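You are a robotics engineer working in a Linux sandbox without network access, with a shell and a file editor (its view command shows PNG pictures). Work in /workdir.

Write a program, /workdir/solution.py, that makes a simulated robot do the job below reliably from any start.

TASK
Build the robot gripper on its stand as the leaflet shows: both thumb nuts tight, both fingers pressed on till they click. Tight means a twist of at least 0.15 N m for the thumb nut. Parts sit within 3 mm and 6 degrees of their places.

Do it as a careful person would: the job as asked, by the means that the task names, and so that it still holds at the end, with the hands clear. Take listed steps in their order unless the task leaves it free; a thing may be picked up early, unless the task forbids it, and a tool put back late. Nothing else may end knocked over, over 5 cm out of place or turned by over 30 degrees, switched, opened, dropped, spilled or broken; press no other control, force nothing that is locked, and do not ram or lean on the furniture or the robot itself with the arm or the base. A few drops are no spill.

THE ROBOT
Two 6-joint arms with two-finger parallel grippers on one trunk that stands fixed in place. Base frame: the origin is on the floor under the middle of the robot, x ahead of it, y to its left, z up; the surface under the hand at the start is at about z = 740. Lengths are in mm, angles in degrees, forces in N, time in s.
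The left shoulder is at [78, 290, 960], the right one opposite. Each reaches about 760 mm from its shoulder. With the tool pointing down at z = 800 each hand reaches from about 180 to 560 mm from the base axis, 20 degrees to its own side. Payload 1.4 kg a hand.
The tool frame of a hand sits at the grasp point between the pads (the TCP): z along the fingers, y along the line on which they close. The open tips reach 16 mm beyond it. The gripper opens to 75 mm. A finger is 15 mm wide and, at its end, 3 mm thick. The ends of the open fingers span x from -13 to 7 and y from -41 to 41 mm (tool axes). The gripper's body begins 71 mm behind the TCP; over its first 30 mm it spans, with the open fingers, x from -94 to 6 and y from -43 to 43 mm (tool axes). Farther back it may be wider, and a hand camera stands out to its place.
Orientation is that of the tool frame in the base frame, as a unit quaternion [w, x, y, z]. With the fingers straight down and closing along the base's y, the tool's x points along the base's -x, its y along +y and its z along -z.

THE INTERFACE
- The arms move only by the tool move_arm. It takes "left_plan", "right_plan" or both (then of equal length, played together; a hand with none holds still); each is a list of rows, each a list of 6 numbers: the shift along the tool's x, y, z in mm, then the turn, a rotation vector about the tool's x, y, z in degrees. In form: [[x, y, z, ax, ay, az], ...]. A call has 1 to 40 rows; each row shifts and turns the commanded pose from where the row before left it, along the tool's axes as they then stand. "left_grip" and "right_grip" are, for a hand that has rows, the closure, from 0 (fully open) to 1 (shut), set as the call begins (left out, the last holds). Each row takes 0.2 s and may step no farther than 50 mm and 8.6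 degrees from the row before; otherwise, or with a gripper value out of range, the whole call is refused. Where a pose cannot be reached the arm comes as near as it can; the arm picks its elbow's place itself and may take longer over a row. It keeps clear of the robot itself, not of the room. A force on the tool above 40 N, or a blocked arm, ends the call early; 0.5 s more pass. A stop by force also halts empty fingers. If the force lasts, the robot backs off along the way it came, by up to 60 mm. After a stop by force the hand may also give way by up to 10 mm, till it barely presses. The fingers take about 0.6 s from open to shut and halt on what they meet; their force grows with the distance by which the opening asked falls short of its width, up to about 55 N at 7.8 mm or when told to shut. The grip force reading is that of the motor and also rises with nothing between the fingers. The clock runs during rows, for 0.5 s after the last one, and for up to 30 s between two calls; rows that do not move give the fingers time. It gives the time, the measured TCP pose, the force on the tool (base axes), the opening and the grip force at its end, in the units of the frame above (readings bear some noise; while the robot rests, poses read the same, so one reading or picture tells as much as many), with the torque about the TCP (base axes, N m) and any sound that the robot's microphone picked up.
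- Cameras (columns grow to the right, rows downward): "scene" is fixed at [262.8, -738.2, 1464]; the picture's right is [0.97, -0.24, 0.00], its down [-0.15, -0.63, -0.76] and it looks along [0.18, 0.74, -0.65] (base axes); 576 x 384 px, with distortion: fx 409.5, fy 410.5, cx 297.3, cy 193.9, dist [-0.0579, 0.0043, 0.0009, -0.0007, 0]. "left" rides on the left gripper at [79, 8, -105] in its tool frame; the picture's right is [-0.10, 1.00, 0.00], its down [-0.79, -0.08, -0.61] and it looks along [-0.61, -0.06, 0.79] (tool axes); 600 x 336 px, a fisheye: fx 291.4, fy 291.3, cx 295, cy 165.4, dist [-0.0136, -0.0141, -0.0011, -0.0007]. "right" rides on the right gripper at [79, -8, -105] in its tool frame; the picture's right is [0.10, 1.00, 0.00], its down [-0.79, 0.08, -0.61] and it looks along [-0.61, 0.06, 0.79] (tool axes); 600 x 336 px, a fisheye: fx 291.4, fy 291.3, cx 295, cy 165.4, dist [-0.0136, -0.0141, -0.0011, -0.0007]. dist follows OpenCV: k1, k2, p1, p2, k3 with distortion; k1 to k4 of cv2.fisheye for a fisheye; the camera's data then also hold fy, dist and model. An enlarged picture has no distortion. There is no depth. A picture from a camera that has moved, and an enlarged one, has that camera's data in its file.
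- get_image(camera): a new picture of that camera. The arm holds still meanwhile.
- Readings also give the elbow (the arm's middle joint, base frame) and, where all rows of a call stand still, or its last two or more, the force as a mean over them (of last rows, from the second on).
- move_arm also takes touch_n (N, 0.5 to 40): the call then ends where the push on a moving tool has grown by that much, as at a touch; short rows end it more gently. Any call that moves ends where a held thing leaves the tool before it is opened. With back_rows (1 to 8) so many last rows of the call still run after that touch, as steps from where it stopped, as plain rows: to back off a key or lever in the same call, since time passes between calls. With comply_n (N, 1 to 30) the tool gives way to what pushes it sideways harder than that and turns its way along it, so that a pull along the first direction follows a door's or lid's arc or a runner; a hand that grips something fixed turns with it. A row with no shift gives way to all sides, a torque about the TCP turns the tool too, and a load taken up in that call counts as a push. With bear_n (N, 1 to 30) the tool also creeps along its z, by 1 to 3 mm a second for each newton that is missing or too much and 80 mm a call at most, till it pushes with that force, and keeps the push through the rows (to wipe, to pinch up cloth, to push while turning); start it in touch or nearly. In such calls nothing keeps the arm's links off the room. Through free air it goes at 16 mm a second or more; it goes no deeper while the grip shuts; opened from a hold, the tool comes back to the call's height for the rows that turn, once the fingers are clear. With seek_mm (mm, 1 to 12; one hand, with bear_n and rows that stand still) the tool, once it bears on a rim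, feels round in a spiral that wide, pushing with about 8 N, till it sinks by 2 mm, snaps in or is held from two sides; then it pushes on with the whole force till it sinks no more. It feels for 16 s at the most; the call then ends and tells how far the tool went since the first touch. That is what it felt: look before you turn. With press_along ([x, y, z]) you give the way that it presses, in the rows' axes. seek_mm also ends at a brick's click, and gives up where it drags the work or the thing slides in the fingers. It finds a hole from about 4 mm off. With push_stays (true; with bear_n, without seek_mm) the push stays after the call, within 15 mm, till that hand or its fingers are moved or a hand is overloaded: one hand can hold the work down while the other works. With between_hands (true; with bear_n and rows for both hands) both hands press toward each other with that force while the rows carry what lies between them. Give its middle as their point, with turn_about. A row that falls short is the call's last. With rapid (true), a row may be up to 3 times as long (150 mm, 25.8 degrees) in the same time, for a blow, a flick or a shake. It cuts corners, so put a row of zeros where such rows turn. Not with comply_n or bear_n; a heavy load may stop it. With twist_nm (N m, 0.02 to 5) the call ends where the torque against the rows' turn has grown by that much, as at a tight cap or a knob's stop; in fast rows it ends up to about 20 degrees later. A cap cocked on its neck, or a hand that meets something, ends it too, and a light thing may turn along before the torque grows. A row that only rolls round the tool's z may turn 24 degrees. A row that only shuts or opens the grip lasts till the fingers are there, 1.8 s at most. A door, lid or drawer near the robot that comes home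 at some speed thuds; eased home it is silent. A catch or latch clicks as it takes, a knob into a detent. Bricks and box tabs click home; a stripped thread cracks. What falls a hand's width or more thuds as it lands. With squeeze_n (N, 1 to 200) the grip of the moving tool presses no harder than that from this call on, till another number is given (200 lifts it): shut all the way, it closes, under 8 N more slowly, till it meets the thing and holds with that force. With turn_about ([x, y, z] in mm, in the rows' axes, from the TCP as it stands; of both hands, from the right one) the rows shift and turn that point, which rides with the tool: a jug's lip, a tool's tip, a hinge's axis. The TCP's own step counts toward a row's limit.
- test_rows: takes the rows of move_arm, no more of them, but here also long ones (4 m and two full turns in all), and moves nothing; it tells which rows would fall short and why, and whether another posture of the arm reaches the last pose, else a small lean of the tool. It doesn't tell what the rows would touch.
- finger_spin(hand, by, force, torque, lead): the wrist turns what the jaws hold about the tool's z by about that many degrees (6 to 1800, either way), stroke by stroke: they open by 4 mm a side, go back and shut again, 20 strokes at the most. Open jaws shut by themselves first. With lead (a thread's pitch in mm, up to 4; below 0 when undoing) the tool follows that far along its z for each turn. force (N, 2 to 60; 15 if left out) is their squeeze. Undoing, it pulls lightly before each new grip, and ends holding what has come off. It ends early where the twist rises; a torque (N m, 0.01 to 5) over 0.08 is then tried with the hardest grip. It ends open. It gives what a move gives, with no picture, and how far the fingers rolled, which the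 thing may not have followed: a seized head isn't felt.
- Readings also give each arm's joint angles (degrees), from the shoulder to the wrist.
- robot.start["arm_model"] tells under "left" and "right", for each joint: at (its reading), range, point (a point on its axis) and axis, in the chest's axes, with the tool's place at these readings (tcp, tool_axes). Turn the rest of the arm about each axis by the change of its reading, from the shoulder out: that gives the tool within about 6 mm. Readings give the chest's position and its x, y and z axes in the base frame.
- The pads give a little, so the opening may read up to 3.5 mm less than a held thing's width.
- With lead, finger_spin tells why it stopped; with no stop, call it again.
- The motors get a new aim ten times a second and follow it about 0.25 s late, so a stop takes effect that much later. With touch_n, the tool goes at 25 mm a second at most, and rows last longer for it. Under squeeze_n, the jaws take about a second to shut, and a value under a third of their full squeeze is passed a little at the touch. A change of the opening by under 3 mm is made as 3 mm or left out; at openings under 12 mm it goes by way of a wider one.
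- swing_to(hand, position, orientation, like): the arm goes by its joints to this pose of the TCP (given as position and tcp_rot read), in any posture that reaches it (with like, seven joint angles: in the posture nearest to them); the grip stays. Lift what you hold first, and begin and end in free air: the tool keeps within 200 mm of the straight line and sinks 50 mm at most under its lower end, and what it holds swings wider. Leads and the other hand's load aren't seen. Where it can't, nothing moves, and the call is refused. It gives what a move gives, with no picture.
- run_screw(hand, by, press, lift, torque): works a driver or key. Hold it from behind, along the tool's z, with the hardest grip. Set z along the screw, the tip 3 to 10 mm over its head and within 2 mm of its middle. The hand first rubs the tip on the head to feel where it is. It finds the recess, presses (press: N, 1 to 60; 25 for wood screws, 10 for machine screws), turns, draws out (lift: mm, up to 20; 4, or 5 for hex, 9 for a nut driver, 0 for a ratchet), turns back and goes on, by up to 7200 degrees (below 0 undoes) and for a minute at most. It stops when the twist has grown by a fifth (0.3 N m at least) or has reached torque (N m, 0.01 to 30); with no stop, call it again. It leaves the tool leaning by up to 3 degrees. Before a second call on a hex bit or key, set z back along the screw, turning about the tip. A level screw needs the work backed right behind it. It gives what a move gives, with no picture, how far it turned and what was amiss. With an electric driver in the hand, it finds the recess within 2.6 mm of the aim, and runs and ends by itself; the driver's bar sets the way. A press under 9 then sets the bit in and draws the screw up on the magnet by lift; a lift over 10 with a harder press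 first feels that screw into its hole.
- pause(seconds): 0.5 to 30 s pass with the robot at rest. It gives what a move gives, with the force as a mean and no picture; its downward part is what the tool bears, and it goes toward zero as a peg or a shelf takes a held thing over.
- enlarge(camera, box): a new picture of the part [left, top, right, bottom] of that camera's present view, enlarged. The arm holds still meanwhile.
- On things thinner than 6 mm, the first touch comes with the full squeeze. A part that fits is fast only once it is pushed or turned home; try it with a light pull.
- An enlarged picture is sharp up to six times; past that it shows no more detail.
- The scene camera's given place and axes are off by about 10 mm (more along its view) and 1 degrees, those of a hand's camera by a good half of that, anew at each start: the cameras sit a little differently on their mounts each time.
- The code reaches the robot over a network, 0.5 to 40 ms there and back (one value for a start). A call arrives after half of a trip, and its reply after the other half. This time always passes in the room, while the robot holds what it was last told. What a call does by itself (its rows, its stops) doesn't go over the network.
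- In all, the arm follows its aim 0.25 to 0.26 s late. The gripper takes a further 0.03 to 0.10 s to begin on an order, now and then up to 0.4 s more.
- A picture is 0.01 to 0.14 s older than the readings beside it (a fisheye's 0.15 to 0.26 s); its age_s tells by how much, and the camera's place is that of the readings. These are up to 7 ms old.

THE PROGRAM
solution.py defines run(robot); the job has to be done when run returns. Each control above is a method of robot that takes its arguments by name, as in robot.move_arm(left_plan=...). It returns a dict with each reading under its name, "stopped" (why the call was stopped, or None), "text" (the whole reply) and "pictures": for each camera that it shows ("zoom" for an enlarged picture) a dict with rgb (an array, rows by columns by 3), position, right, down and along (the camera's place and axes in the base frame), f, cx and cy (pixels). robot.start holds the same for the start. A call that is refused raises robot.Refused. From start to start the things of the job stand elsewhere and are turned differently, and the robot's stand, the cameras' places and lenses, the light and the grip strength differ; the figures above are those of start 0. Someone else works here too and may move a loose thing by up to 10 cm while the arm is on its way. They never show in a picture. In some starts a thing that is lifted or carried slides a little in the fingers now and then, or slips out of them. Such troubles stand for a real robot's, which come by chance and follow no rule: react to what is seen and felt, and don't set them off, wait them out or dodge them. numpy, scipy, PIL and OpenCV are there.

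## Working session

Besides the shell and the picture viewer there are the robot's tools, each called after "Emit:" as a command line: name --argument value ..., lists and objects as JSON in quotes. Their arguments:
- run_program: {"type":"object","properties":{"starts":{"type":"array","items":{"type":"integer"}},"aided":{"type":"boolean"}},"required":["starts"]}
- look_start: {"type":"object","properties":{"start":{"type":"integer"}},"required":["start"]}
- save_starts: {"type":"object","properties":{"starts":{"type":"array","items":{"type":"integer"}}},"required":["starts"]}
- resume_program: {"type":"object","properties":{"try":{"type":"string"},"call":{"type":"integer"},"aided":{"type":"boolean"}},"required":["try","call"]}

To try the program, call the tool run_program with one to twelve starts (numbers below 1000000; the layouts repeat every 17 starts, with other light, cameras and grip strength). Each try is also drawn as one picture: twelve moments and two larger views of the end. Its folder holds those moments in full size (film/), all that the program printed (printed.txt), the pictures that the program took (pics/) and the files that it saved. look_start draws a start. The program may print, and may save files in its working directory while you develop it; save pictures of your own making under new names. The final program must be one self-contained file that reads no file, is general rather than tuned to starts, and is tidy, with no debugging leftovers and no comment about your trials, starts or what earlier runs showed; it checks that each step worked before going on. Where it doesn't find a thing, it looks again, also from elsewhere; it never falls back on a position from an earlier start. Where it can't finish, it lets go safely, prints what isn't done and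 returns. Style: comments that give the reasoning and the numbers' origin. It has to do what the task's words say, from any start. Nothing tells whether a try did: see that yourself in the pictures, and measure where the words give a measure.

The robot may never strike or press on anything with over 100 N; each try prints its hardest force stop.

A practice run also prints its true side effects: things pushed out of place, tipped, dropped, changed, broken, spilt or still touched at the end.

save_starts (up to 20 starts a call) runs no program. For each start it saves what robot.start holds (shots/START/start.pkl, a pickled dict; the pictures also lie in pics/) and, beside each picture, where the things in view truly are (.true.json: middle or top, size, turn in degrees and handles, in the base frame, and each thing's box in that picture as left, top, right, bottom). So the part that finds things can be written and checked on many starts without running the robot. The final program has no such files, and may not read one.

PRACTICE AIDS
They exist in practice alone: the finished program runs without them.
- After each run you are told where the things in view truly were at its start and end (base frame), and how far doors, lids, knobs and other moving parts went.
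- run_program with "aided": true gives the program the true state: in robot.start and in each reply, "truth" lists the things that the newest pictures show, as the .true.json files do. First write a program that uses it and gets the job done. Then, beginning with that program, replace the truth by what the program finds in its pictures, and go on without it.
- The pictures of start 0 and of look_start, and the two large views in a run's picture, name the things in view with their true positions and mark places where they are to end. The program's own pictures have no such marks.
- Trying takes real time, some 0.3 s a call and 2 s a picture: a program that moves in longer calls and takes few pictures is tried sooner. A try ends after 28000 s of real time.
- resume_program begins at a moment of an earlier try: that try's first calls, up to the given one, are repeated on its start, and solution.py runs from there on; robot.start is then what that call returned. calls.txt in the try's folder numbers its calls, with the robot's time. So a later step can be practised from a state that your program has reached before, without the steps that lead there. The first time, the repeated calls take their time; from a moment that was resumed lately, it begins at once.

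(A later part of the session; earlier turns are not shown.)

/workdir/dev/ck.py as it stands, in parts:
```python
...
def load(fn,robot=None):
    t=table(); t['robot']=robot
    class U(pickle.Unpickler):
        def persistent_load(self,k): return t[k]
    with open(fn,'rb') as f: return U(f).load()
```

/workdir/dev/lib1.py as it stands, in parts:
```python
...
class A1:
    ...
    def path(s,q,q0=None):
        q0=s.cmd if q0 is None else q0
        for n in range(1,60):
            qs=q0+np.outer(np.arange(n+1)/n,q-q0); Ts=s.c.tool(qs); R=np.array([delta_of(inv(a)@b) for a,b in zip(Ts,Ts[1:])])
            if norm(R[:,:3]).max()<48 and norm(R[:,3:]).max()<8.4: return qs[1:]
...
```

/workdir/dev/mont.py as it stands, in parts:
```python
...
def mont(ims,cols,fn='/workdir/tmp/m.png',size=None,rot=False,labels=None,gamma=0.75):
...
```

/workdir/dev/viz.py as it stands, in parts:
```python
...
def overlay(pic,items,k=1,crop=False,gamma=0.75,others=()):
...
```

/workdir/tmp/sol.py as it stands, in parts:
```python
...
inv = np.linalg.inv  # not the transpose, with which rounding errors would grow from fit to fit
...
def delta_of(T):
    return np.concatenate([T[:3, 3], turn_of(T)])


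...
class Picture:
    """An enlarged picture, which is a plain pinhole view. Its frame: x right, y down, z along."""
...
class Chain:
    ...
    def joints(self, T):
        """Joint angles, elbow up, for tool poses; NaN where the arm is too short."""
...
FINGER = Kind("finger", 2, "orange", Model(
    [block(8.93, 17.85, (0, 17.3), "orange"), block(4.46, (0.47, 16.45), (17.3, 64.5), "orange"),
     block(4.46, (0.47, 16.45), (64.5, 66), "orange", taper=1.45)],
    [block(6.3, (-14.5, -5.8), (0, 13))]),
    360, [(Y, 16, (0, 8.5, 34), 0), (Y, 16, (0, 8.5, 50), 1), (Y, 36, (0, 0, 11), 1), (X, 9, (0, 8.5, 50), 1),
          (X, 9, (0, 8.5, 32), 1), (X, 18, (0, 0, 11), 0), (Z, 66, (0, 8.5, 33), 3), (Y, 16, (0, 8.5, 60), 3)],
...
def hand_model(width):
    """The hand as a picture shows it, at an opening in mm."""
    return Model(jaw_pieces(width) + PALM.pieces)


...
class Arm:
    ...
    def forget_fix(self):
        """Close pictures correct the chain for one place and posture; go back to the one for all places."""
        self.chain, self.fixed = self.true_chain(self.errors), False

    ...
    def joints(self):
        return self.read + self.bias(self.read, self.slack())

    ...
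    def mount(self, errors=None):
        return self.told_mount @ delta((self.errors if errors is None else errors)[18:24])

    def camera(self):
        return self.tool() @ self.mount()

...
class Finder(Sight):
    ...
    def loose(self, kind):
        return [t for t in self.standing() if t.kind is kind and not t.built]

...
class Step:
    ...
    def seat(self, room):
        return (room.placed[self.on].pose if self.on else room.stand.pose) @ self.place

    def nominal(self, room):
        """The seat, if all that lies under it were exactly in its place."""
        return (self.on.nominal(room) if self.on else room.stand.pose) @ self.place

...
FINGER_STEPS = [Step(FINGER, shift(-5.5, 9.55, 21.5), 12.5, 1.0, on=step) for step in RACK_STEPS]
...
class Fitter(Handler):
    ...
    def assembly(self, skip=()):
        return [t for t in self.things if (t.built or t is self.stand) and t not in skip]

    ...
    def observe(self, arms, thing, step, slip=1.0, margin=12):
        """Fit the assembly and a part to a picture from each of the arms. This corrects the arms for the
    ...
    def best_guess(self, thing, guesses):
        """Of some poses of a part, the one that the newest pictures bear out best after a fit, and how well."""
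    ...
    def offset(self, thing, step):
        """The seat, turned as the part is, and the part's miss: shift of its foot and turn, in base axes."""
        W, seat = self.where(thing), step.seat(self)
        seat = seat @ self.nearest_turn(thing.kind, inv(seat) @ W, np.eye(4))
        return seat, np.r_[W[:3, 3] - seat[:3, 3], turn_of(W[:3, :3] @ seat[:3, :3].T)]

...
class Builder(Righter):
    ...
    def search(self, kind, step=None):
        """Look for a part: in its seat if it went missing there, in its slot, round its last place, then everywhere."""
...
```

View /workdir/tmp/m.png

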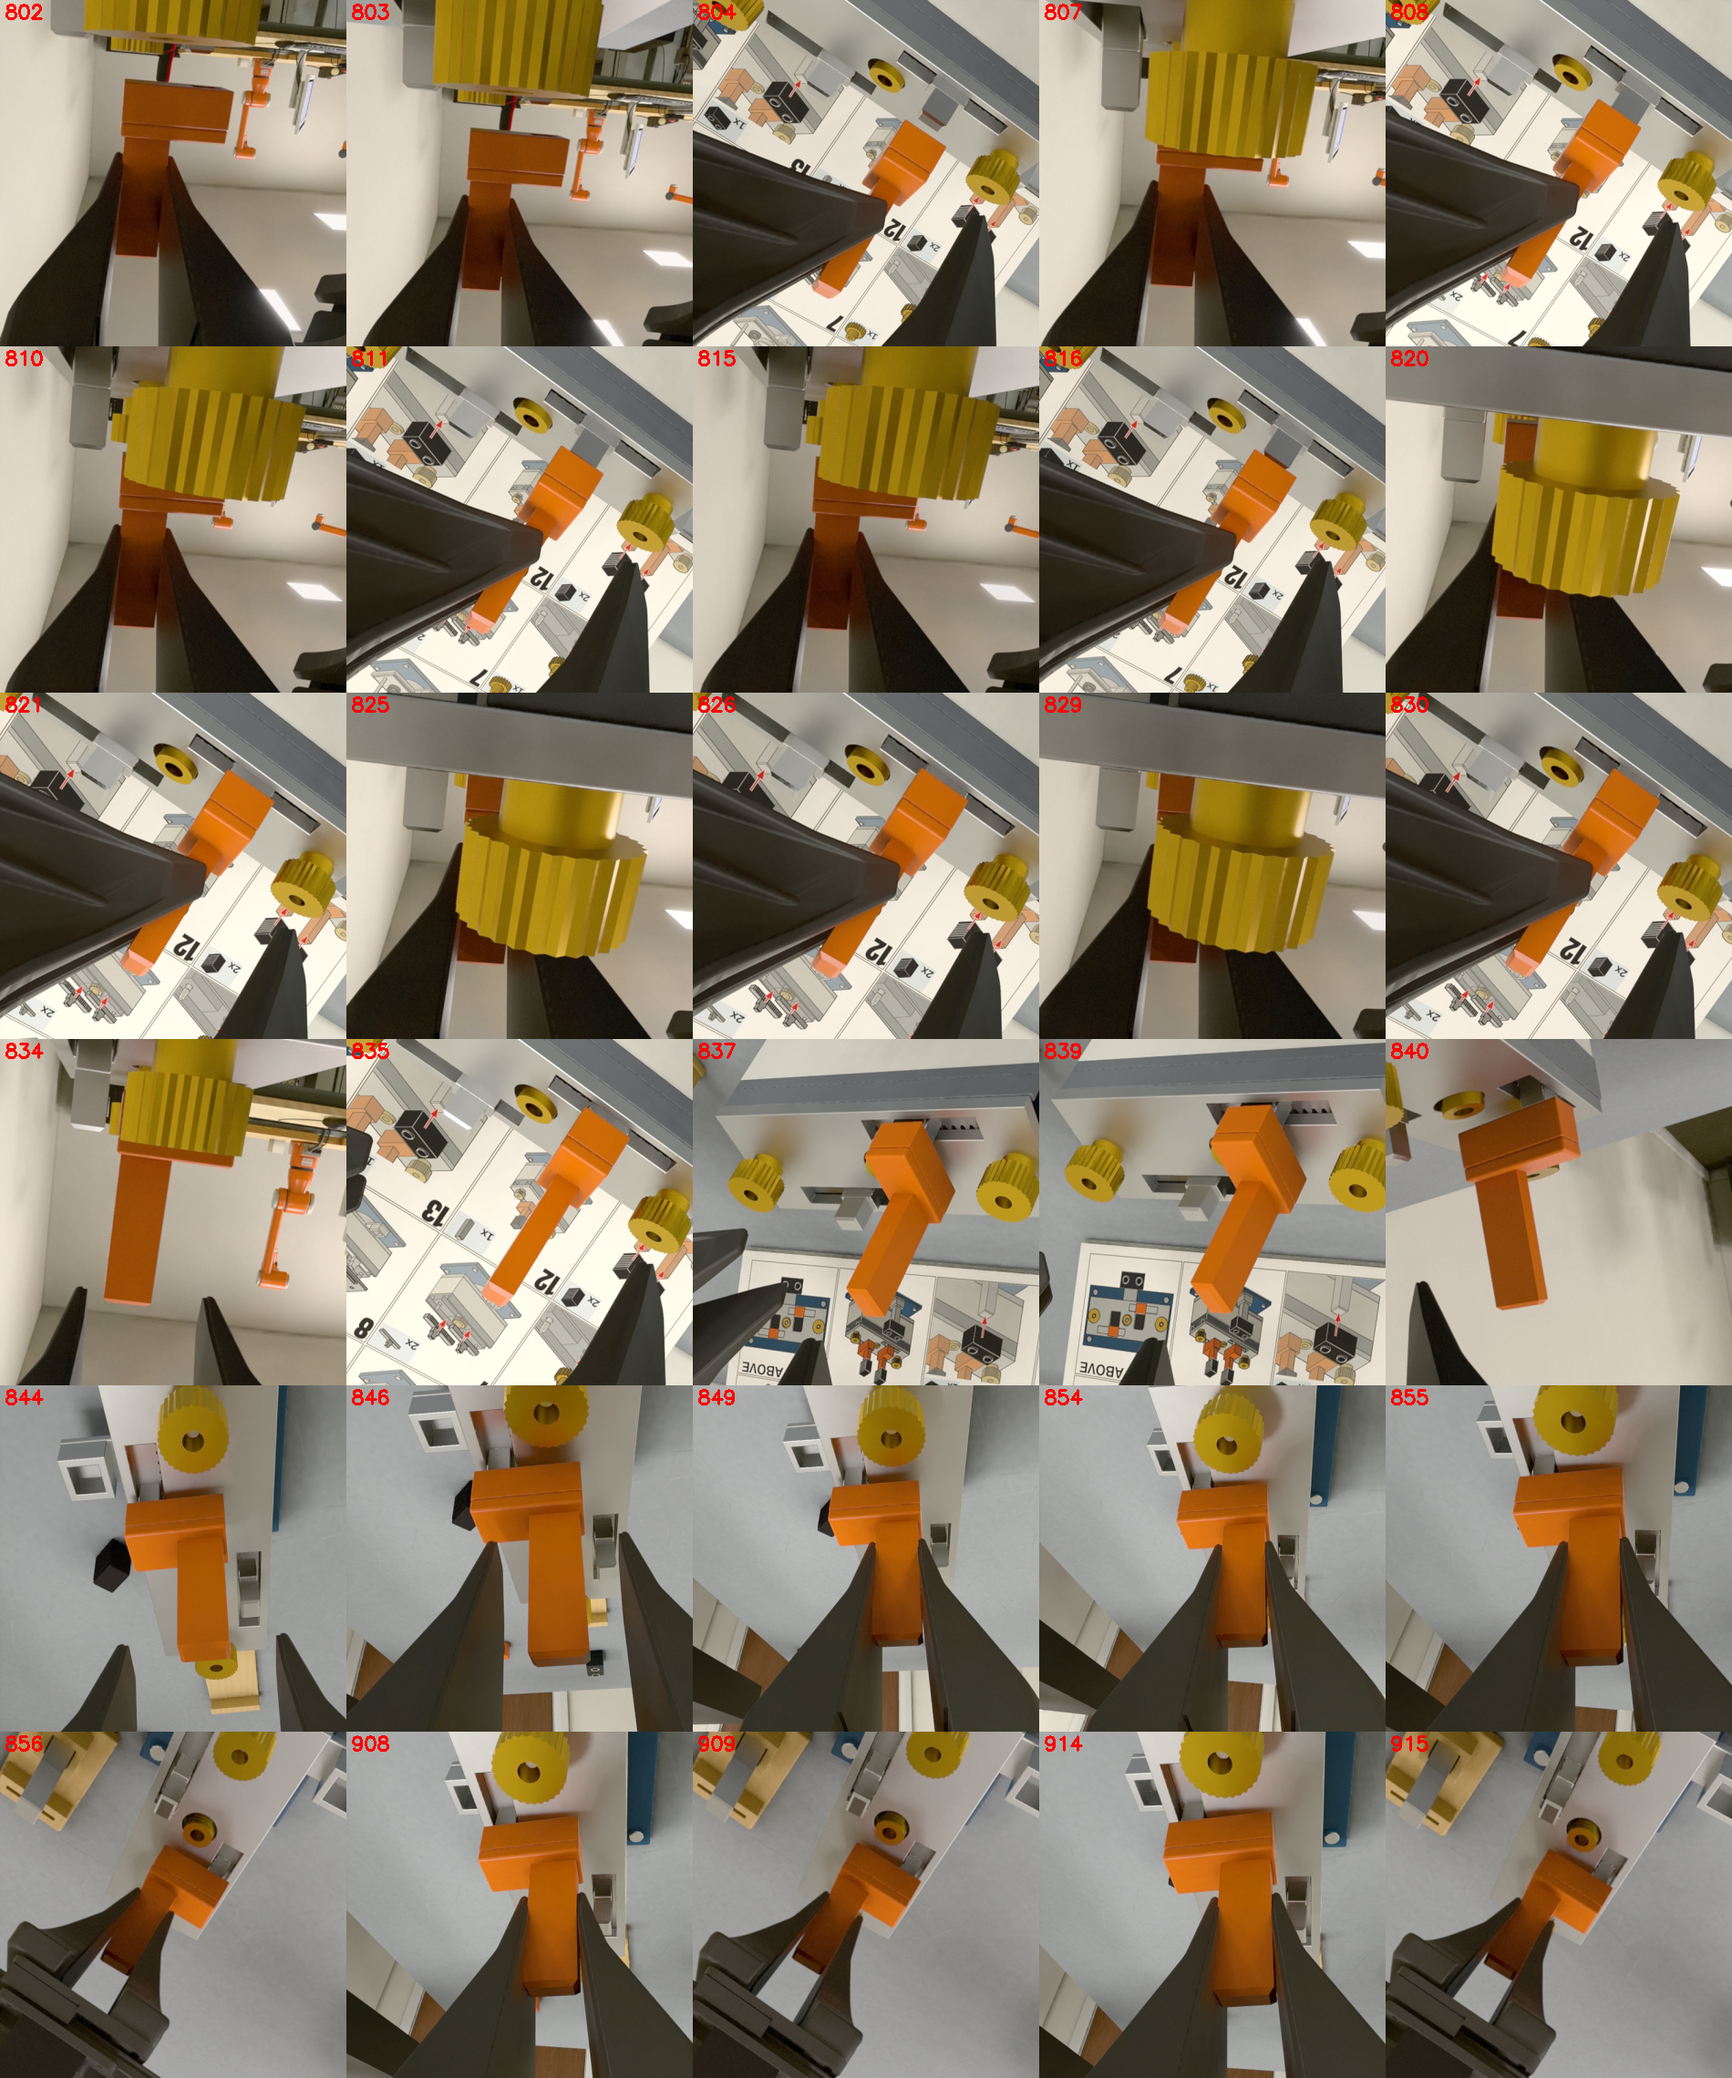

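```bash
cd /workdir; cat src/e_arm.py | sed -n 1,140p; ls runs/054_start179 runs/054_start177 | head -60 | tr '\n' ' '; cat dev/ck.py
```

```text
from d_shapes import *


# ----------------------------------------------------------------------------------------------
# One arm: its readings, its errors, and moves that allow for the friction in its joints.
# ----------------------------------------------------------------------------------------------

# A joint follows only once its aim leads it by a dead band. Degrees, from slow moves both ways all
# over the workspace: a fixed part, and a part for each 300 mm of the hand's lever about the joint.
BAND = np.array([0.37, 0.05, 0.30, 0.60, 0.70, 0.58])
BAND_PER_LOAD = np.array([0.0, 0.92, 0.50, 0.90, 0.30, 0.0])
SAG = np.array([0.0, -0.08, -0.18, 0.0, 0.0, 0.0])  # where the middle of the band lies, for each 300 mm
STIFFNESS = np.radians([80.0, 80.0, 80.0, 10.0, 10.0, 10.0]) * 1000  # N mm for each degree of lead

# What sets the true pose apart from the read one, with usual values and their spread: the joints'
# zeros (6), their sag under the hand's weight (6), their play (6), the camera's seat on the hand (6),
# and the shift (3) and tilt (2) of the arm's foot.
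USUAL_ERRORS = np.r_[0, 0, -0.5, 0, 0, 0, 0, 0.42, 0.49, 1.13, 1.84, 0, -0.19, -0.05, -0.02, -0.05, -0.12, -0.12,
                     np.zeros(6), 2.77, -0.43, -2.37, 0, -0.86]
ERROR_SPREAD = np.r_[0.45, 0.2, 0.25, 2.7, 1.5, 2.2, 0.01, 0.1, 0.15, 0.2, 0.4, 0.01, np.full(6, 0.03),
                     4, 4, 9, 0.45, 0.45, 0.45, 1.3, 1.3, 1.3, 0.22, 0.22]

# The robot stops a hand that comes near its own body. These balls on the hand (x, y, z, radius) and
# this corner of the shoulder beam (x, y to either side, lowest z, highest z) match what test_rows tells, to about 12 mm.
GUARD_BALLS = np.array([(-22, 32, -46, 34), (-22, -32, -46, 34), (-73, 0, -149, 46), (79, 0, -125, 15), (0, 0, 0, 6)], float)
GUARD_BEAM = 171, 445, 800, 864
UPPER_ARM_RADIUS = 54


class Halt(Exception):
    """A step can't go on as planned."""


class Arm:
    def __init__(self, robot, side):
        self.robot, self.side = robot, side
        self.told = Chain(robot.start["arm_model"][side], np.array(robot.start["chest position"], float))
        # The readings are best for a hand that hangs 330 mm before its shoulder, whatever the zeros are.
        hanging = pose(rot_y(180), self.told.foot * [1, 1, 0] + [330, 0, 900])
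        self.drift = self.told.jacobian(self.told.joints(hanging))[:3]
        self.errors = USUAL_ERRORS.copy()
        self.forget_fix()
        self.lens = robot.start["pictures"][side]
        self.trim = np.zeros((2, 6))  # what the dead bands lately came to beyond BAND, backward and forward
        self.kick = np.tile([0.12, 0, 0, -0.1, -0.05, 0], (2, 1))  # the same for short pulses
        self.opening = OPEN  # as ordered
        self.greys = []  # the middling colour of each wide picture, which is the table's
        self.held, self.span = None, 0.0  # (thing, its pose in the tool frame), and its width there
        self.lost_aim = True  # the commanded pose is known only roughly until the next swing_to
        self.snapped = False  # whether the microphone has caught a snap
        self.twin, self.reply = None, robot.start  # the other arm, and the answer to this one's last move
        self.note(robot.start)
        self.aim = self.read.copy()
        self.told_mount = inv(self.told.tool(self.read)) @ camera_pose(self.lens)

    def take(self, reply):
        """Note the answer to a move. It counts for both arms, since an idle one creeps by a few mm."""
        self.reply, self.snapped = reply, self.snapped or "snap" in reply["text"]
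        self.note(reply)
        self.twin.note(reply)

    def note(self, reply):
        """Merge the joint readings (good to 0.04 degrees) with the pose reading (0.15 mm, 0.05 degrees)."""
        q = np.array(reply[self.side + "_joint angles"], float)[JOINTS]
        told = pose(Rotation.from_quat(np.roll(reply[self.side + "_tcp_rot"], -1)).as_matrix(),
                    reply[self.side + "_position"])
        T, weight = self.told.tool(q), np.repeat([0.04 / 0.15, 0.04 / 0.05], 3)
        J = self.told.jacobian(q) * weight[:, None]
        miss = np.r_[told[:3, 3] - T[:3, 3], turn_of(told[:3, :3] @ T[:3, :3].T)] * weight
        self.read = q + np.linalg.solve(J.T @ J + np.eye(6), J.T @ miss)
        self.width = float(reply[self.side + "_width"])
        self.force = np.array(reply[self.side + "_contact_force"], float)  # dev
        self.moment = np.array(reply[self.side + "_moment"], float)  # dev

    # The true pose ---------------------------------------------------------------------------

    def true_chain(self, errors):
        return self.told.as_built(errors[24:27] - self.drift @ errors[:6], errors[27:])

    def forget_fix(self):
        """Close pictures correct the chain for one place and posture; go back to the one for all places."""
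        self.chain, self.fixed = self.true_chain(self.errors), False

    def loads(self, q):
        """The lever of the hand's weight about each joint, in units of 300 mm."""
        places, turns = self.told.links(q)
        weight = places[3] + 55 * turns[3][..., 2]
        levers = [np.sum((weight - p) * turns[0][..., 0], -1) for p in places[:3]]
        nod = -self.chain.sign * np.cross(turns[1][..., 0], weight - places[3])[..., 2]
        return np.stack([0 * nod] + levers + [nod, 0 * nod], -1) / 300

    def band(self, q):
        return BAND + BAND_PER_LOAD * np.abs(self.loads(q))

    def lift(self, q):
        """The lead that bears the part in hand, which the robot's own controller knows nothing of."""
        weight = self.held[0].kind.mass * 9.81 if self.held else 0.0
        return np.degrees(self.told.jacobian(q)[2]) * weight / STIFFNESS

    def at_rest(self):
        """The aims that lie in the middle of the dead bands."""
        return self.read + SAG * self.loads(self.read) + self.lift(self.read)

    def slack(self):
        """Where each joint stands in its play, from -1 to 1."""
        return np.clip((self.aim - self.read) / (0.7 * self.band(self.read)), -1, 1)

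    def bias(self, q, slack, errors=None):
        errors = self.errors if errors is None else errors
        return errors[:6] + errors[6:12] * self.loads(q) + errors[12:18] * slack

    def joints(self):
        return self.read + self.bias(self.read, self.slack())

    def tool(self):
        return self.chain.tool(self.joints())

    def mount(self, errors=None):
        return self.told_mount @ delta((self.errors if errors is None else errors)[18:24])

    def camera(self):
        return self.tool() @ self.mount()

    def margin(self, q):
        """Degrees from true joint angles to the limits, which hold for the read ones; 3 mm to the
        robot's guard count as a degree."""
        read = q - self.errors[:6]
        (shoulder, elbow, _, wrist), turns = self.told.links(np.nan_to_num(read))
        balls = wrist[..., None, :] + (self.told.hand + GUARD_BALLS[:, :3]) @ np.swapaxes(turns[3], -1, -2)
        front, end, low, high = GUARD_BEAM
        beam = norm(balls - np.clip(balls, [-np.inf, -end, low], [front, end, high]))
        to, along = balls - shoulder[..., None, :], unit(elbow - shoulder)[..., None, :]
        upper = norm(to - np.maximum((to * along).sum(-1), -60)[..., None] * along) - UPPER_ARM_RADIUS
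        return np.minimum(self.chain.margin(read), ((np.minimum(beam, upper) - GUARD_BALLS[:, 3]).min(-1) - 8) / 3)

    # Moves -----------------------------------------------------------------------------------

    def send(self, aims, opening=None, **options):
        """Play commanded joint angles, a row for each; steps that are too long for a row are split.
        Tells whether the call ran to its end."""
runs/054_start177: calls.txt ck_0.pkl ck_1.pkl ck_10.pkl ck_11.pkl ck_12.pkl ck_13.pkl ck_14.pkl ck_15.pkl ck_16.pkl ck_17.pkl ck_2.pkl ck_3.pkl ck_4.pkl ck_5.pkl ck_6.pkl ck_7.pkl ck_8.pkl ck_9.pkl ck_found.pkl data.pkl film film.png k log.txt pics printed.txt solution.py  runs/054_start179: calls.txt ck_0.pkl ck_1.pkl ck_10.pkl ck_11.pkl ck_12.pkl ck_13.pkl ck_14.pkl ck_15.pkl ck_16.pkl ck_17.pkl ck_2.pkl ck_3.pkl ck_4.pkl ck_5.pkl ck_6.pkl ck_7.pkl ck_8.pkl ck_9.pkl ck_found.pkl data.pkl film film.png k log.txt pics printed.txt solution.py """pickling that keeps the identity of module-level kinds and models"""
import pickle, sys
def table():
    import d_shapes as D
    t={}
    for n,v in vars(D).items():
        if isinstance(v,D.Kind) and n.isupper(): t[n]=v; t.setdefault(n+'.model',v.model)
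        elif isinstance(v,D.Model) and n.isupper(): t[n]=v
    G=sys.modules.get('i_grasp')
    for k,st in enumerate(G.STEPS if G else ()): t['step%d'%k]=st
    return t
def dump(obj,fn,robot=None):
    import d_shapes as D
    ids={id(v):k for k,v in reversed(list(table().items()))}
    class P(pickle.Pickler):
        def persistent_id(self,o):
            if robot is not None and o is robot: return 'robot'
            return ids.get(id(o))
    with open(fn,'wb') as f: P(f).dump(obj)
def load(fn,robot=None):
    t=table(); t['robot']=robot
    class U(pickle.Unpickler):
        def persistent_load(self,k): return t[k]
    with open(fn,'rb') as f: return U(f).load()
```

```bash
cd /workdir; grep -h "SEATED finger \[" runs/05[0-9]_*/log*.txt runs/05[0-9]_*/printed.txt 2>/dev/null | cut -c1-120 | tail -70; ls runs/054_start179
```

```text
 828 1214.8 SEATED finger [ 0.06 -0.39  0.22  0.19  1.12  0.67] 0.80
 888 1299.8 SEATED finger [ 0.39 -0.1  -0.16  0.35  0.17  0.49] 0.78
 869 1223.5 SEATED finger [-0.44 -0.88  0.24  0.58 -0.25 -1.1 ] 0.75
 919 1307.5 SEATED finger [ 0.43 -0.91 -0.04  0.62  0.44 -0.82] 0.79
 770 1044.0 SEATED finger [-0.39 -1.8   0.07 -0.55 -0.42 -0.7 ] 0.80
 835 1126.0 SEATED finger [ 0.01 -1.26  0.23  1.18  1.42  0.65] 0.72
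 730 1031.2 SEATED finger [-0.26 -0.09  0.31  0.55 -0.37 -0.62] 0.82
 795 1127.9 SEATED finger [ 0.32 -0.25  0.29 -1.69  1.59  1.37] 0.67
1064 1350.4 SEATED finger [-0.16 -0.26  0.22 -0.12  0.71 -0.48] 0.79
1140 1461.8 SEATED finger [ 0.13 -0.61  0.36 -0.19 -0.44 -0.78] 0.76
 762 1025.8 SEATED finger [ 0.08 -0.23  0.15  0.19  0.43 -1.11] 0.70
 824 1099.8 SEATED finger [ 0.36 -0.19  0.82  1.56 -0.69  0.31] 0.82
 842 1121.4 SEATED finger [-0.25 -0.83 -0.09  0.88  0.46 -0.89] 0.78
 905 1214.7 SEATED finger [ 0.13 -1.04 -0.13  0.87  0.04 -0.24] 0.81
 691  975.2 SEATED finger [-0.31  0.76 -0.54  0.18  2.38  0.08] 0.62
 757 1051.7 SEATED finger [-0.01 -1.77  0.35 -0.46  0.88  0.19] 0.73
 772 1022.5 SEATED finger [ 0.74  1.06 -0.46 -0.39  4.21  1.2 ] 0.73
 843 1110.5 SEATED finger [ 0.39 -0.03 -0.34  1.17  0.1   0.29] 0.78
 668  943.7 SEATED finger [-0.22 -0.45  0.28 -1.03 -0.23 -2.78] 0.79
 718 1024.1 SEATED finger [ 0.64  0.18  0.4  -0.21  0.87 -0.34] 0.79
 911 1289.7 SEATED finger [ 0.78 -1.34  0.26  0.39  1.6   1.13] 0.81
 969 1368.5 SEATED finger [ 0.2  -1.64  0.24  0.13  0.72  0.72] 0.67
 870 1185.1 SEATED finger [-0.1  -0.29  0.11 -0.16 -0.75 -1.09] 0.68
 936 1287.7 SEATED finger [ 0.79  1.39 -0.07  0.35  1.17 -0.93] 0.76
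 787 1082.5 SEATED finger [ 0.01 -0.2   0.22  0.4  -0.44  0.5 ] 0.73
 851 1168.0 SEATED finger [ 0.61  1.15 -0.15 -0.11  0.65 -0.91] 0.85
 810 1110.4 SEATED finger [-0.13 -0.16 -0.29 -0.11  1.01 -0.38] 0.66
 849 1151.4 SEATED finger [ 0.36  1.83 -0.23 -0.79  0.14 -0.32] 0.61
 823 1140.7 SEATED finger [ 1.16 -1.34 -0.33 -0.29  2.62 -1.33] 0.73
 890 1220.7 SEATED finger [-0.34 -2.3   0.18  0.19  0.56  0.88] 0.70
 895 1224.9 SEATED finger [-0.61 -3.63  0.24  0.56  0.38  0.65] 0.71
1000 1327.1 SEATED finger [-1.07  0.78 -0.17  0.67 -1.44  0.42] 0.69
 757 1074.6 SEATED finger [-0.16 -0.09  0.07  0.77  0.01 -0.22] 0.67
 796 1115.0 SEATED finger [-0.36 -0.53 -0.38  0.67 -2.13  0.92] 0.57
 767 1033.8 SEATED finger [ 0.5  -1.41  0.02  1.24  1.09 -1.47] 0.77
 833 1132.4 SEATED finger [ 0.12 -0.14 -0.17 -0.14 -0.26  0.67] 0.66
 834 1224.2 SEATED finger [ 0.23  0.02  0.12  1.31 -2.21  0.47] 0.51
 890 1294.7 SEATED finger [-1.32 -0.76 -0.41 -0.05 -1.78 -0.46] 0.67
 830 1214.3 SEATED finger [-0.11  0.53 -0.02 -0.36  1.43 -0.58] 0.79
 907 1336.6 SEATED finger [ 0.34 -0.02  0.06  0.98  2.24  0.34] 0.78
 897 1218.1 SEATED finger [ 0.45 -2.13 -0.05 -1.08  0.03  0.59] 0.84
 967 1303.7 SEATED finger [ 0.61  0.12  0.24 -0.3   0.83  0.08] 0.73
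 723 1002.3 SEATED finger [ 0.67 -0.45 -0.39 -0.06  3.73  0.55] 0.69
 767 1059.7 SEATED finger [ 0.29  0.28 -0.27  1.43  0.22 -1.92] 0.60
 695  991.5 SEATED finger [-0.15  0.1   0.01 -0.36  1.18  0.24] 0.72
 746 1088.8 SEATED finger [ 0.17 -0.93  0.09  0.64 -0.57  0.31] 0.75
 799 1175.1 SEATED finger [-0.07 -0.12  0.26 -0.31 -0.29 -0.01] 0.78
 850 1240.3 SEATED finger [ 0.33 -0.52 -0.03 -0.53 -0.16 -0.15] 0.80
 815 1131.9 SEATED finger [-0.22 -0.29  0.1   0.38 -0.12  0.52] 0.80
 886 1236.2 SEATED finger [-0.05  0.28 -0.02  1.04 -1.69  0.31] 0.78
 787 1111.8 SEATED finger [-0.15 -0.13  0.01 -0.01 -0.31  0.51] 0.78
 842 1183.6 SEATED finger [ 0.31 -0.21 -0.21  0.46  0.16  0.21] 0.69
 696  987.3 SEATED finger [-0.07  0.13 -0.34 -0.85  1.32 -0.64] 0.84
 768 1066.0 SEATED finger [-0.32 -1.06 -0.09  1.05 -1.3   0.76] 0.77
calls.txt
ck_0.pkl
ck_1.pkl
ck_10.pkl
ck_11.pkl
ck_12.pkl
ck_13.pkl
ck_14.pkl
ck_15.pkl
ck_16.pkl
ck_17.pkl
ck_2.pkl
ck_3.pkl
ck_4.pkl
ck_5.pkl
ck_6.pkl
ck_7.pkl
ck_8.pkl
ck_9.pkl
ck_found.pkl
data.pkl
film
film.png
k
log.txt
pics
printed.txt
solution.py
```

```bash
cd /workdir; cat > dev/repfin.py <<'E'
"""replay the looks at a clicked finger on a self-contained run's pictures"""
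import sys; sys.path[:0]=['/workdir/src','/workdir/dev']
from viz import *
from l_main import *
import ck,json,devlog,io,time
def pic(c,run,k):
    d=json.load(open('runs/%s/pics/%03d_zoom.json'%(run,k))); d['rgb']=cv2.imread('runs/%s/pics/%03d_zoom.png'%(run,k))[...,::-1].copy()
    return d,Picture(d)
def stage(c,run,ks,sides,widths):
    arms=[]
    for k,side,w in zip(ks,sides,widths):
        d,p=pic(c,run,k); arm=[a for a in c.arms if a.side[0]==side][0]
        p.grey=np.median(arm.greys,0); p.hand=(hand_model(w),inv(arm.mount()))
        arm.read=arm.told.joints(p.told@inv(arm.told_mount)); arm.aim=arm.read.copy(); arm.width=w
        def picture(centre,radius,arm=arm,p=p):
            p.arm=arm; p.pose=arm.camera(); return p
        arm.picture=picture; arms.append(arm)
    return arms
if __name__=='__main__':
    for run,ckf,pairs in (('060_start247','runs/054_start179/ck_11.pkl',[(834,835),(839,840)]),('060_start245','runs/054_start177/ck_11.pkl',[(868,869),(874,875)])):
        ims=[]
        for ks in pairs:
            n,c=ck.load(ckf); print(run,ks,n,len(c.placed))
            ds=[pic(c,run,k)[0] for k in ks]; print({k:v for k,v in ds[0].items() if k not in ('rgb','right','down','along')}, ds[1]['position'])
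            sides=[d.get('camera',d.get('name','?'))[0] for d in ds]
            if '?' in sides or 'z' in sides: sides=['l','r'] if ds[0]['position'][1]>ds[1]['position'][1] else ['r','l']
            for a in c.arms: a.forget_fix()
            arms=stage(c,run,ks,sides,(33.,33.)); step=FINGER_STEPS[0]
            thing=c.loose(FINGER)[0]; thing.pose=step.seat(c)
            devlog.S.f=io.StringIO()
            for _ in range(3): c.observe(arms,thing,step,1.5)
            thing.pose,score=c.best_guess(thing,[thing.pose])
            print(devlog.S.f.getvalue(),'finger vs seat',c.offset(thing,step)[1].round(1),'vs nominal',delta_of(inv(step.nominal(c))@thing.pose).round(1),'rack',delta_of(inv(step.on.nominal(c))@c.placed[step.on].pose).round(1),score)
            for p in c.pictures: ims.append(overlay(p,[(t.model,inv(p.pose)@t.pose) for t in [thing]+c.assembly()],0.7,gamma=0.8))
        mont(ims,4); import shutil; shutil.copy('tmp/m.png','tmp/m_%s.png'%run[-3:])
E
timeout 300 python dev/repfin.py
```

```text
060_start247 (834, 835) 649 11
{'position': [491.3, -112.2, 865.7], 'f': 1027.0, 'cx': 229.5, 'cy': 520.6, 'age_s': 0.208} [192.2, 50.0, 1004.2]
   0    0.0   ASTRAY right False 0.65 [ 0.11  0.98 -3.8 ]
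   0    0.0   ASTRAY left False 0.74 [-0.79  0.94 -5.48]
   0    0.0   observe 14.1 [fing:227/0.96 thum:110/0.72 cove:79/0.85 fing:264/0.89 deck:49/0.99 thum:93/0.88 cove:355/0.84 pini:48/0.41] [-0.8 -0.3  0.   0.2  0.1  1.7  0.1  0.   0.  -0.   0.   0.1] [ 0.2 -0.4  0.3]
   0    0.0   resought 17.0/15.5 [fing:223/0.97 thum:111/0.73 cove:96/0.81 fing:265/0.89 rack:36/0.41 deck:67/0.99 thum:95/0.89 cove:377/0.84 pini:49/0.41] [-0.  -0.   0.  -0.  -0.   0.  -1.5 -0.3 -0.1  0.3 -0.4  0.6] [ 0.3 -0.4  0.3]
   0    0.0   observe 16.0 [fing:225/0.95 thum:111/0.74 cove:87/0.85 fing:265/0.90 rack:31/0.30 deck:28/1.00 thum:95/0.88 cove:351/0.84 pini:47/0.42] [-0.   0.   0.  -0.  -0.   0.  -0.1 -0.1 -0.   0.1  0.  -0.1] [ 0.2 -0.4  0.3]
   0    0.0   resought 16.8/17.6 [fing:223/0.97 thum:111/0.72 cove:95/0.82 fing:265/0.90 rack:103/0.34 deck:58/0.99 thum:95/0.88 cove:344/0.86 pini:48/0.42] [-0.  -0.  -0.  -0.  -0.  -0.  -1.9  0.1 -0.  -0.4 -0.1  0.5] [ 0.2 -0.4  0.3]
   0    0.0   observe 16.5 [fing:225/0.95 thum:111/0.73 cove:97/0.82 fing:265/0.89 rack:28/0.39 deck:28/1.00 thum:95/0.87 cove:353/0.84 pini:47/0.44] [-0.   0.   0.  -0.   0.   0.  -1.  -0.2 -0.1  0.2  0.3 -0.5] [ 0.2 -0.4  0.3]
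   0    0.0   resought 16.6/18.1 [fing:223/0.97 thum:111/0.72 cove:95/0.82 fing:265/0.90 rack:89/0.42 deck:58/0.99 thum:95/0.88 cove:342/0.86 pini:48/0.43] [-0.  -0.   0.  -0.  -0.  -0.  -2.  -0.4 -0.1 -0.3  0.   0.1] [ 0.3 -0.4  0.3]
   0    0.0   guesses [0.62]
 finger vs seat [ 1.3  0.3 -2.3  0.   8.7  1.6] vs nominal [-1.5 -1.5  0.  -0.1  0.2  2.3] rack [-1.1  0.6  1.1  8.6  0.   0.7] 0.6183773103166452
060_start247 (839, 840) 649 11
{'position': [234.9, 261.6, 1076.1], 'f': 1600.7, 'cx': 456.3, 'cy': 662.7, 'age_s': 0.181} [398.7, -127.6, 916.2]
   0    0.0   ASTRAY left False 0.67 [-0.28  2.03 -5.54]
   0    0.0   observe 24.4 [fing:297/0.84 rack:37/0.50 deck:42/0.62 thum:81/0.82 thum:74/0.77 cove:292/0.90 fing:306/0.85 rack:27/0.56 deck:47/0.72 thum:28/0.56 thum:27/0.84 cove:156/0.80 pini:47/0.54] [-0.7 -0.2  0.1 -0.1  0.2  0.6  0.4 -0.3 -0.4  0.5  0.4  0.7] [ 0.1 -0.4  0.2]
   0    0.0   observe 24.8 [fing:298/0.84 rack:39/0.48 deck:97/0.92 thum:94/0.85 thum:82/0.80 cove:384/0.81 fing:307/0.85 thum:28/0.67 cove:159/0.78 pini:49/0.46] [-0.  -0.  -0.  -0.  -0.   0.  -0.  -0.1 -0.1 -0.3 -0.1  0.3] [ 0.1 -0.5  0.1]
   0    0.0   resought 24.3/27.2 [fing:298/0.83 rack:37/0.42 deck:97/0.92 shel:28/1.00 thum:93/0.84 thum:82/0.79 cove:382/0.81 fing:307/0.85 thum:28/0.67 cove:159/0.79 pini:48/0.45] [ 0.  -0.  -0.  -0.  -0.  -0.   0.3  0.1 -0.1 -1.1 -0.   0.4] [ 0.2 -0.5  0.1]
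   0    0.0   observe 24.0 [fing:298/0.84 rack:44/0.36 deck:97/0.92 shel:28/1.00 thum:93/0.85 thum:82/0.79 cove:382/0.82 fing:307/0.85 thum:28/0.67 cove:159/0.78 pini:48/0.45] [ 0.  -0.  -0.  -0.  -0.  -0.   0.   0.  -0.1 -0.   0.   0.2] [ 0.2 -0.5  0.1]
   0    0.0   resought 24.2/26.4 [fing:300/0.83 rack:36/0.45 deck:97/0.92 shel:30/0.97 thum:93/0.84 thum:82/0.80 cove:382/0.82 fing:306/0.85 thum:29/0.70 cove:158/0.81 pini:48/0.42] [ 0.  -0.  -0.  -0.  -0.  -0.   0.  -0.1  0.1 -0.2  0.  -0.2] [ 0.2 -0.5  0.1]
   0    0.0   guesses [0.79]
 finger vs seat [-0.1  0.   0.5 -0.6  0.3 -0.6] vs nominal [-1.2 -1.4  0.  -0.1 -0.2  1.2] rack [-1.1 -1.  -0.5  0.2  0.4  1.8] 0.7930501582545645
060_start245 (868, 869) 843 11
{'position': [558.6, -164.1, 1052.4], 'f': 938.7, 'cx': 317.8, 'cy': 587.7, 'age_s': 0.237} [307.3, 2.5, 931.1]
   0    0.0   ASTRAY right False 0.63 [ 0.71 -1.24  9.12]
   0    0.0   bearings left 0.31 0.49 [  2.04 -13.35  -8.63]
   0    0.0   ASTRAY left False 0.49 [  2.04 -13.35  -8.63]
   0    0.0   observe 14.5 [fing:307/0.83 rack:36/0.69 stand:150/0.84 cove:239/0.78 thum:47/0.59 pini:56/0.38 fing:263/0.21 shel:40/1.00 deck:32/0.94 cove:328/0.32 thum:76/0.11 thum:60/0.07 pini:28/0.20] [-0.7  0.1  0.2 -0.1  0.1  0.8  0.  -0.6  0.   0.6 -0.   0.2] [0.2 0.  0.3]
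   0    0.0   resought 12.4/16.0 [fing:308/0.83 rack:102/0.34 stand:149/0.85 cove:247/0.76 thum:46/0.68 pini:54/0.29 fing:264/0.19 rack:52/0.50 shel:39/1.00 deck:139/0.99 cove:376/0.39 thum:80/0.10 thum:65/0.04 pini:29/0.26] [-0.1  0.  -0.2 -0.  -0.  -0.1  0.1 -0.3  0.1  0.3 -0.2 -0.3] [ 0.3 -0.   0.2]
   0    0.0   bearings left 0.46 0.65 [-5.22 -2.28 -7.86]
   0    0.0   ASTRAY left True 0.65 [-5.22 -2.28 -7.86]
   0    0.0   observe 19.7 [fing:308/0.84 stand:154/0.85 cove:245/0.76 thum:46/0.83 pini:53/0.24 fing:279/0.81 deck:102/1.00 cove:392/0.85 thum:36/0.81 thum:92/0.66 pini:29/0.23] [-0.3 -0.5 -0.   0.  -0.1 -0.3  0.5 -0.2  0.   0.1  0.2 -0. ] [ 0.5 -0.2  0.2]
   0    0.0   observe 19.8 [fing:307/0.83 stand:153/0.83 cove:248/0.76 thum:46/0.82 pini:55/0.23 fing:278/0.83 deck:66/0.96 cove:382/0.87 thum:39/0.75 thum:91/0.70 pini:27/0.26] [-0.  -0.  -0.   0.  -0.  -0.  -0.  -0.1  0.  -0.1  0.1  0.1] [ 0.6 -0.3  0.2]
   0    0.0   guesses [0.62]
 finger vs seat [ 0.1  0.1 -0.1 -0.3  0.6  0.2] vs nominal [ 0.5 -0.5  0.2  0.  -0.   0.6] rack [ 0.6 -0.3  0.1  0.6  0.3  0.4] 0.6172212790161843
060_start245 (874, 875) 843 11
{'position': [388.3, -79.6, 1116.8], 'f': 1434.5, 'cx': 148.3, 'cy': 676.1, 'age_s': 0.238} [492.6, 232.2, 921.1]
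   0    0.0   ASTRAY right False 0.66 [ 0.44 -2.68  8.39]
   0    0.0   bearings left 0.20 0.58 [ -5.87  -7.23 -15.28]
   0    0.0   ASTRAY left False 0.58 [ -5.87  -7.23 -15.28]
   0    0.0   observe 20.0 [fing:296/0.86 stand:43/0.90 shel:30/1.00 deck:91/0.89 cove:443/0.78 thum:108/0.77 pini:55/0.14 fing:294/0.79 rack:33/0.52 deck:114/0.85 cove:202/0.80 thum:42/0.90 thum:114/0.73] [-0.7 -0.9 -0.2  0.   0.2  0.8  0.6 -0.3 -0.   1.9 -0.5 -0.3] [0.9 0.1 0.4]
   0    0.0   observe 20.3 [fing:295/0.86 stand:42/0.89 shel:30/1.00 deck:143/0.82 cove:485/0.73 thum:107/0.77 pini:56/0.17 fing:291/0.79 rack:28/0.51 deck:118/0.86 cove:203/0.79 thum:40/0.95 thum:114/0.71] [ 0.  -0.  -0.   0.  -0.   0.  -0.  -0.   0.1  0.2  0.3 -0.1] [0.9 0.1 0.4]
   0    0.0   observe 20.5 [fing:298/0.85 stand:65/0.93 shel:30/1.00 deck:143/0.82 cove:486/0.73 thum:107/0.76 pini:56/0.17 fing:292/0.79 deck:119/0.84 cove:204/0.79 thum:40/0.95 thum:114/0.72] [ 0.   0.  -0.  -0.  -0.  -0.  -0.  -0.   0.  -0.1  0.1 -0. ] [0.9 0.1 0.4]
   0    0.0   guesses [0.66]
 finger vs seat [ 0.3 -0.3 -0.6  0.1  2.3  1.1] vs nominal [ 0.9 -0.3 -0.2 -0.2  0.   0.9] rack [ 0.7  0.2  0.1  2.1 -0.1 -0.2] 0.6603366708269185
```

```bash
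cd /workdir; python - <<'E'
import glob,re,collections
st=collections.Counter(); ex=[]
for f in sorted(glob.glob('runs/05[0-4]_*/log.txt')):
    L=open(f).read().split('\n'); step=None
    for i,l in enumerate(L):
        m=re.search(r'plan <?(\w+ ?\w*)',l)
        if m: step=m.group(1)
        if '  observe' in l: st[step,'obs']+=1
        m=re.search(r'resought ([\d.]+)/([\d.]+)',l)
        if m:
            win=float(m.group(1))>float(m.group(2)); st[step,'seek']+=1; st[step,'win']+=win
            if win and step.startswith('finger') and 'pad' not in step: ex.append((f,i))
for s in sorted({k[0] for k in st if k[0]}): print(s,st[s,'obs'],st[s,'seek'],st[s,'win'])
for f,i in ex[:9]:
    L=open(f).read().split('\n'); print(f)
    for l in L[i-2:i+3]: print('   ',re.sub(r' (thum|deck|cove|pini|shel|stand|moto):\S+','',l)[:190])
E
```

```text
camera 371 40 20
capacitor 339 40 18
cover 136 0 0
deck 151 2 2
driver board 167 9 5
finger 366 28 3
finger pad 315 33 15
mast 135 2 2
motor 219 5 1
pinion 148 5 3
rack 318 17 1
shell 205 6 0
thumb nut 507 68 8
runs/050_start118/log.txt
     830 1122.2   rack off by [0.   0.89 0.  ]
     835 1126.0   observe [fing:353/0.51 fing:303/0.33 rack:60/0.25 [-0.5  0.2 -0.6  0.7 -7.7  1.2  0.3 -0.1 -0.1 -0.2  0.2 -0.5] [-0.3 -0.3 -0. ]
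     835 1126.0   resought 510/324 [fing:362/0.83 fing:254/0.73 [-0.2 -0.1 -0.6  0.1  0.7 -0.3 -0.  -0.   0.1 -0.2  0.   0.6] [-0.4 -0.2 -0.1]
     835 1126.0   guesses [0.72]
     835 1126.0 SEATED finger [ 0.01 -1.26  0.23  1.18  1.42  0.65] 0.72
runs/051_start122/log.txt
     752 1047.5   rack off by [-0.   -0.96 -0.  ]
     757 1051.7   observe [fing:321/0.48 fing:276/0.35 rack:52/0.29 [-0.8  0.8 -0.  -0.7 -6.4  0.6  0.8  0.4 -0.1 -1.7  0.4  0.3] [ 0.9 -0.1  0.7]
     757 1051.7   resought 445/312 [fing:327/0.78 fing:227/0.75 [-0.4 -0.  -0.5  0.1  1.1 -0.1 -0.4  0.3  0.1 -0.6 -0.3  0. ] [ 1.  -0.1  0.8]
     757 1051.7   guesses [0.73]
     757 1051.7 SEATED finger [-0.01 -1.77  0.35 -0.46  0.88  0.19] 0.73
runs/054_start174/log.txt
     879 1316.6  in hand 0.74 [ 0.18  0.04 -0.23 -0.18 -0.13  0.12] 15.20 
     881 1316.6   observe 16.7 [fing:252/0.78 rack:86/0.39 fing:140/0.64 rack:78/0.10 [-0.1  0.   0.1  0.1  0.2  0.1  1.4  0.1  0.1 -0.9  0.6  0.6] [-0.6 -0.2  0.2]
     881 1316.6   resought 23.0/18.4 [fing:252/0.78 rack:116/0.62 fing:152/0.67 rack:79/0.52 [ 0.   0.  -0.  -0.1 -0.  -0.1 -1.9 -0.  -0.1 -0.1 -0.6  0.4] [-0.6 -0.2  0.1]
     881 1316.6   gate [-5.13 -0.71  3.41 -0.77  2.59 -1.52]
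     883 1320.5   gate [-1.12  1.85  1.47 -0.01  0.13  0.18]
```

```bash
cd /workdir; python - <<'E'
import glob,re,collections
import numpy as np
rows=[]
for f in sorted(glob.glob('runs/05[0-4]_*/log.txt')):
    L=open(f).read().split('\n'); step=None; cur=[]
    for i,l in enumerate(L):
        m=re.search(r'plan <?(\w+ ?\w*)',l)
        if m: step=m.group(1)
        if step and step.startswith('finger') and 'pad' not in step:
            if ' down ' in l: cur.append('d%.1f'%float(re.search(r'\[(.*)\]',l).group(1).split()[2]))
            if 'pressed' in l: cur.append('p%s%s:%.1f'%(l.split()[3],l.split()[4][0],float(re.search(r'\[(.*)\]',l).group(1).split()[2])))
            if 'SEATED' in l: rows.append(' '.join(cur)); cur=[]
print(' | '.join(rows))
E
grep -n "snap\|click" runs/054_start179/printed.txt | head
```

```text
d1.4 p14F:1.3 p20T:0.1 | d0.2 | d1.4 p14T:0.3 | d0.8 p14T:-0.2 | d1.0 p14T:-0.2 | d0.9 p14T:-0.4 | d1.3 p14T:0.2 | d1.4 p14T:0.2 | d1.4 p14T:0.2 | d1.0 p14T:0.2 | d0.9 p14T:-0.2 | d1.4 p14T:0.5 | d0.8 p14T:-0.2 | d-0.2 | d0.9 p14T:-0.2 | d1.4 p14T:0.2 | d0.9 p14T:-0.3 | d0.3 | d1.6 p14T:0.3 | d1.5 p14T:0.3 | d1.5 p14T:0.3 | d1.3 p14T:-0.0 | d0.7 p14T:-0.4 | d0.9 p14T:-0.2 | d1.3 p14T:0.1 | d1.1 p14T:-0.1 | d1.1 p14T:-0.1 | d-0.1 | d1.5 p14F:0.7 p20T:-0.5 | d1.2 p14T:0.1 |  | d0.2 p14F:-0.1 p20F:-0.2 p26F:-0.1 p32F:-0.1 | d1.2 p14T:0.1 | d1.4 p14T:-0.3 | d1.3 p14F:1.2 p20T:0.1 | d1.0 p14T:-0.1 | d1.3 p14T:0.1 | d1.0 p14T:-0.3 | d0.2 | d0.9 p14T:-0.2 | d12.7 d0.8 p14T:-0.0 | d1.0 p14T:0.1 | d1.1 p14T:0.1 | d0.8 p14T:-0.2 | d1.5 p14T:0.3 | d-0.0 | d1.3 p14T:0.1 | d1.5 p14T:0.2 | d1.1 p14T:0.1 | d0.9 p14T:-0.1 | d1.1 p14T:-0.1 | d1.2 p14T:-0.1 | d1.3 p14T:-0.2 | d0.9 p14T:-0.0
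```

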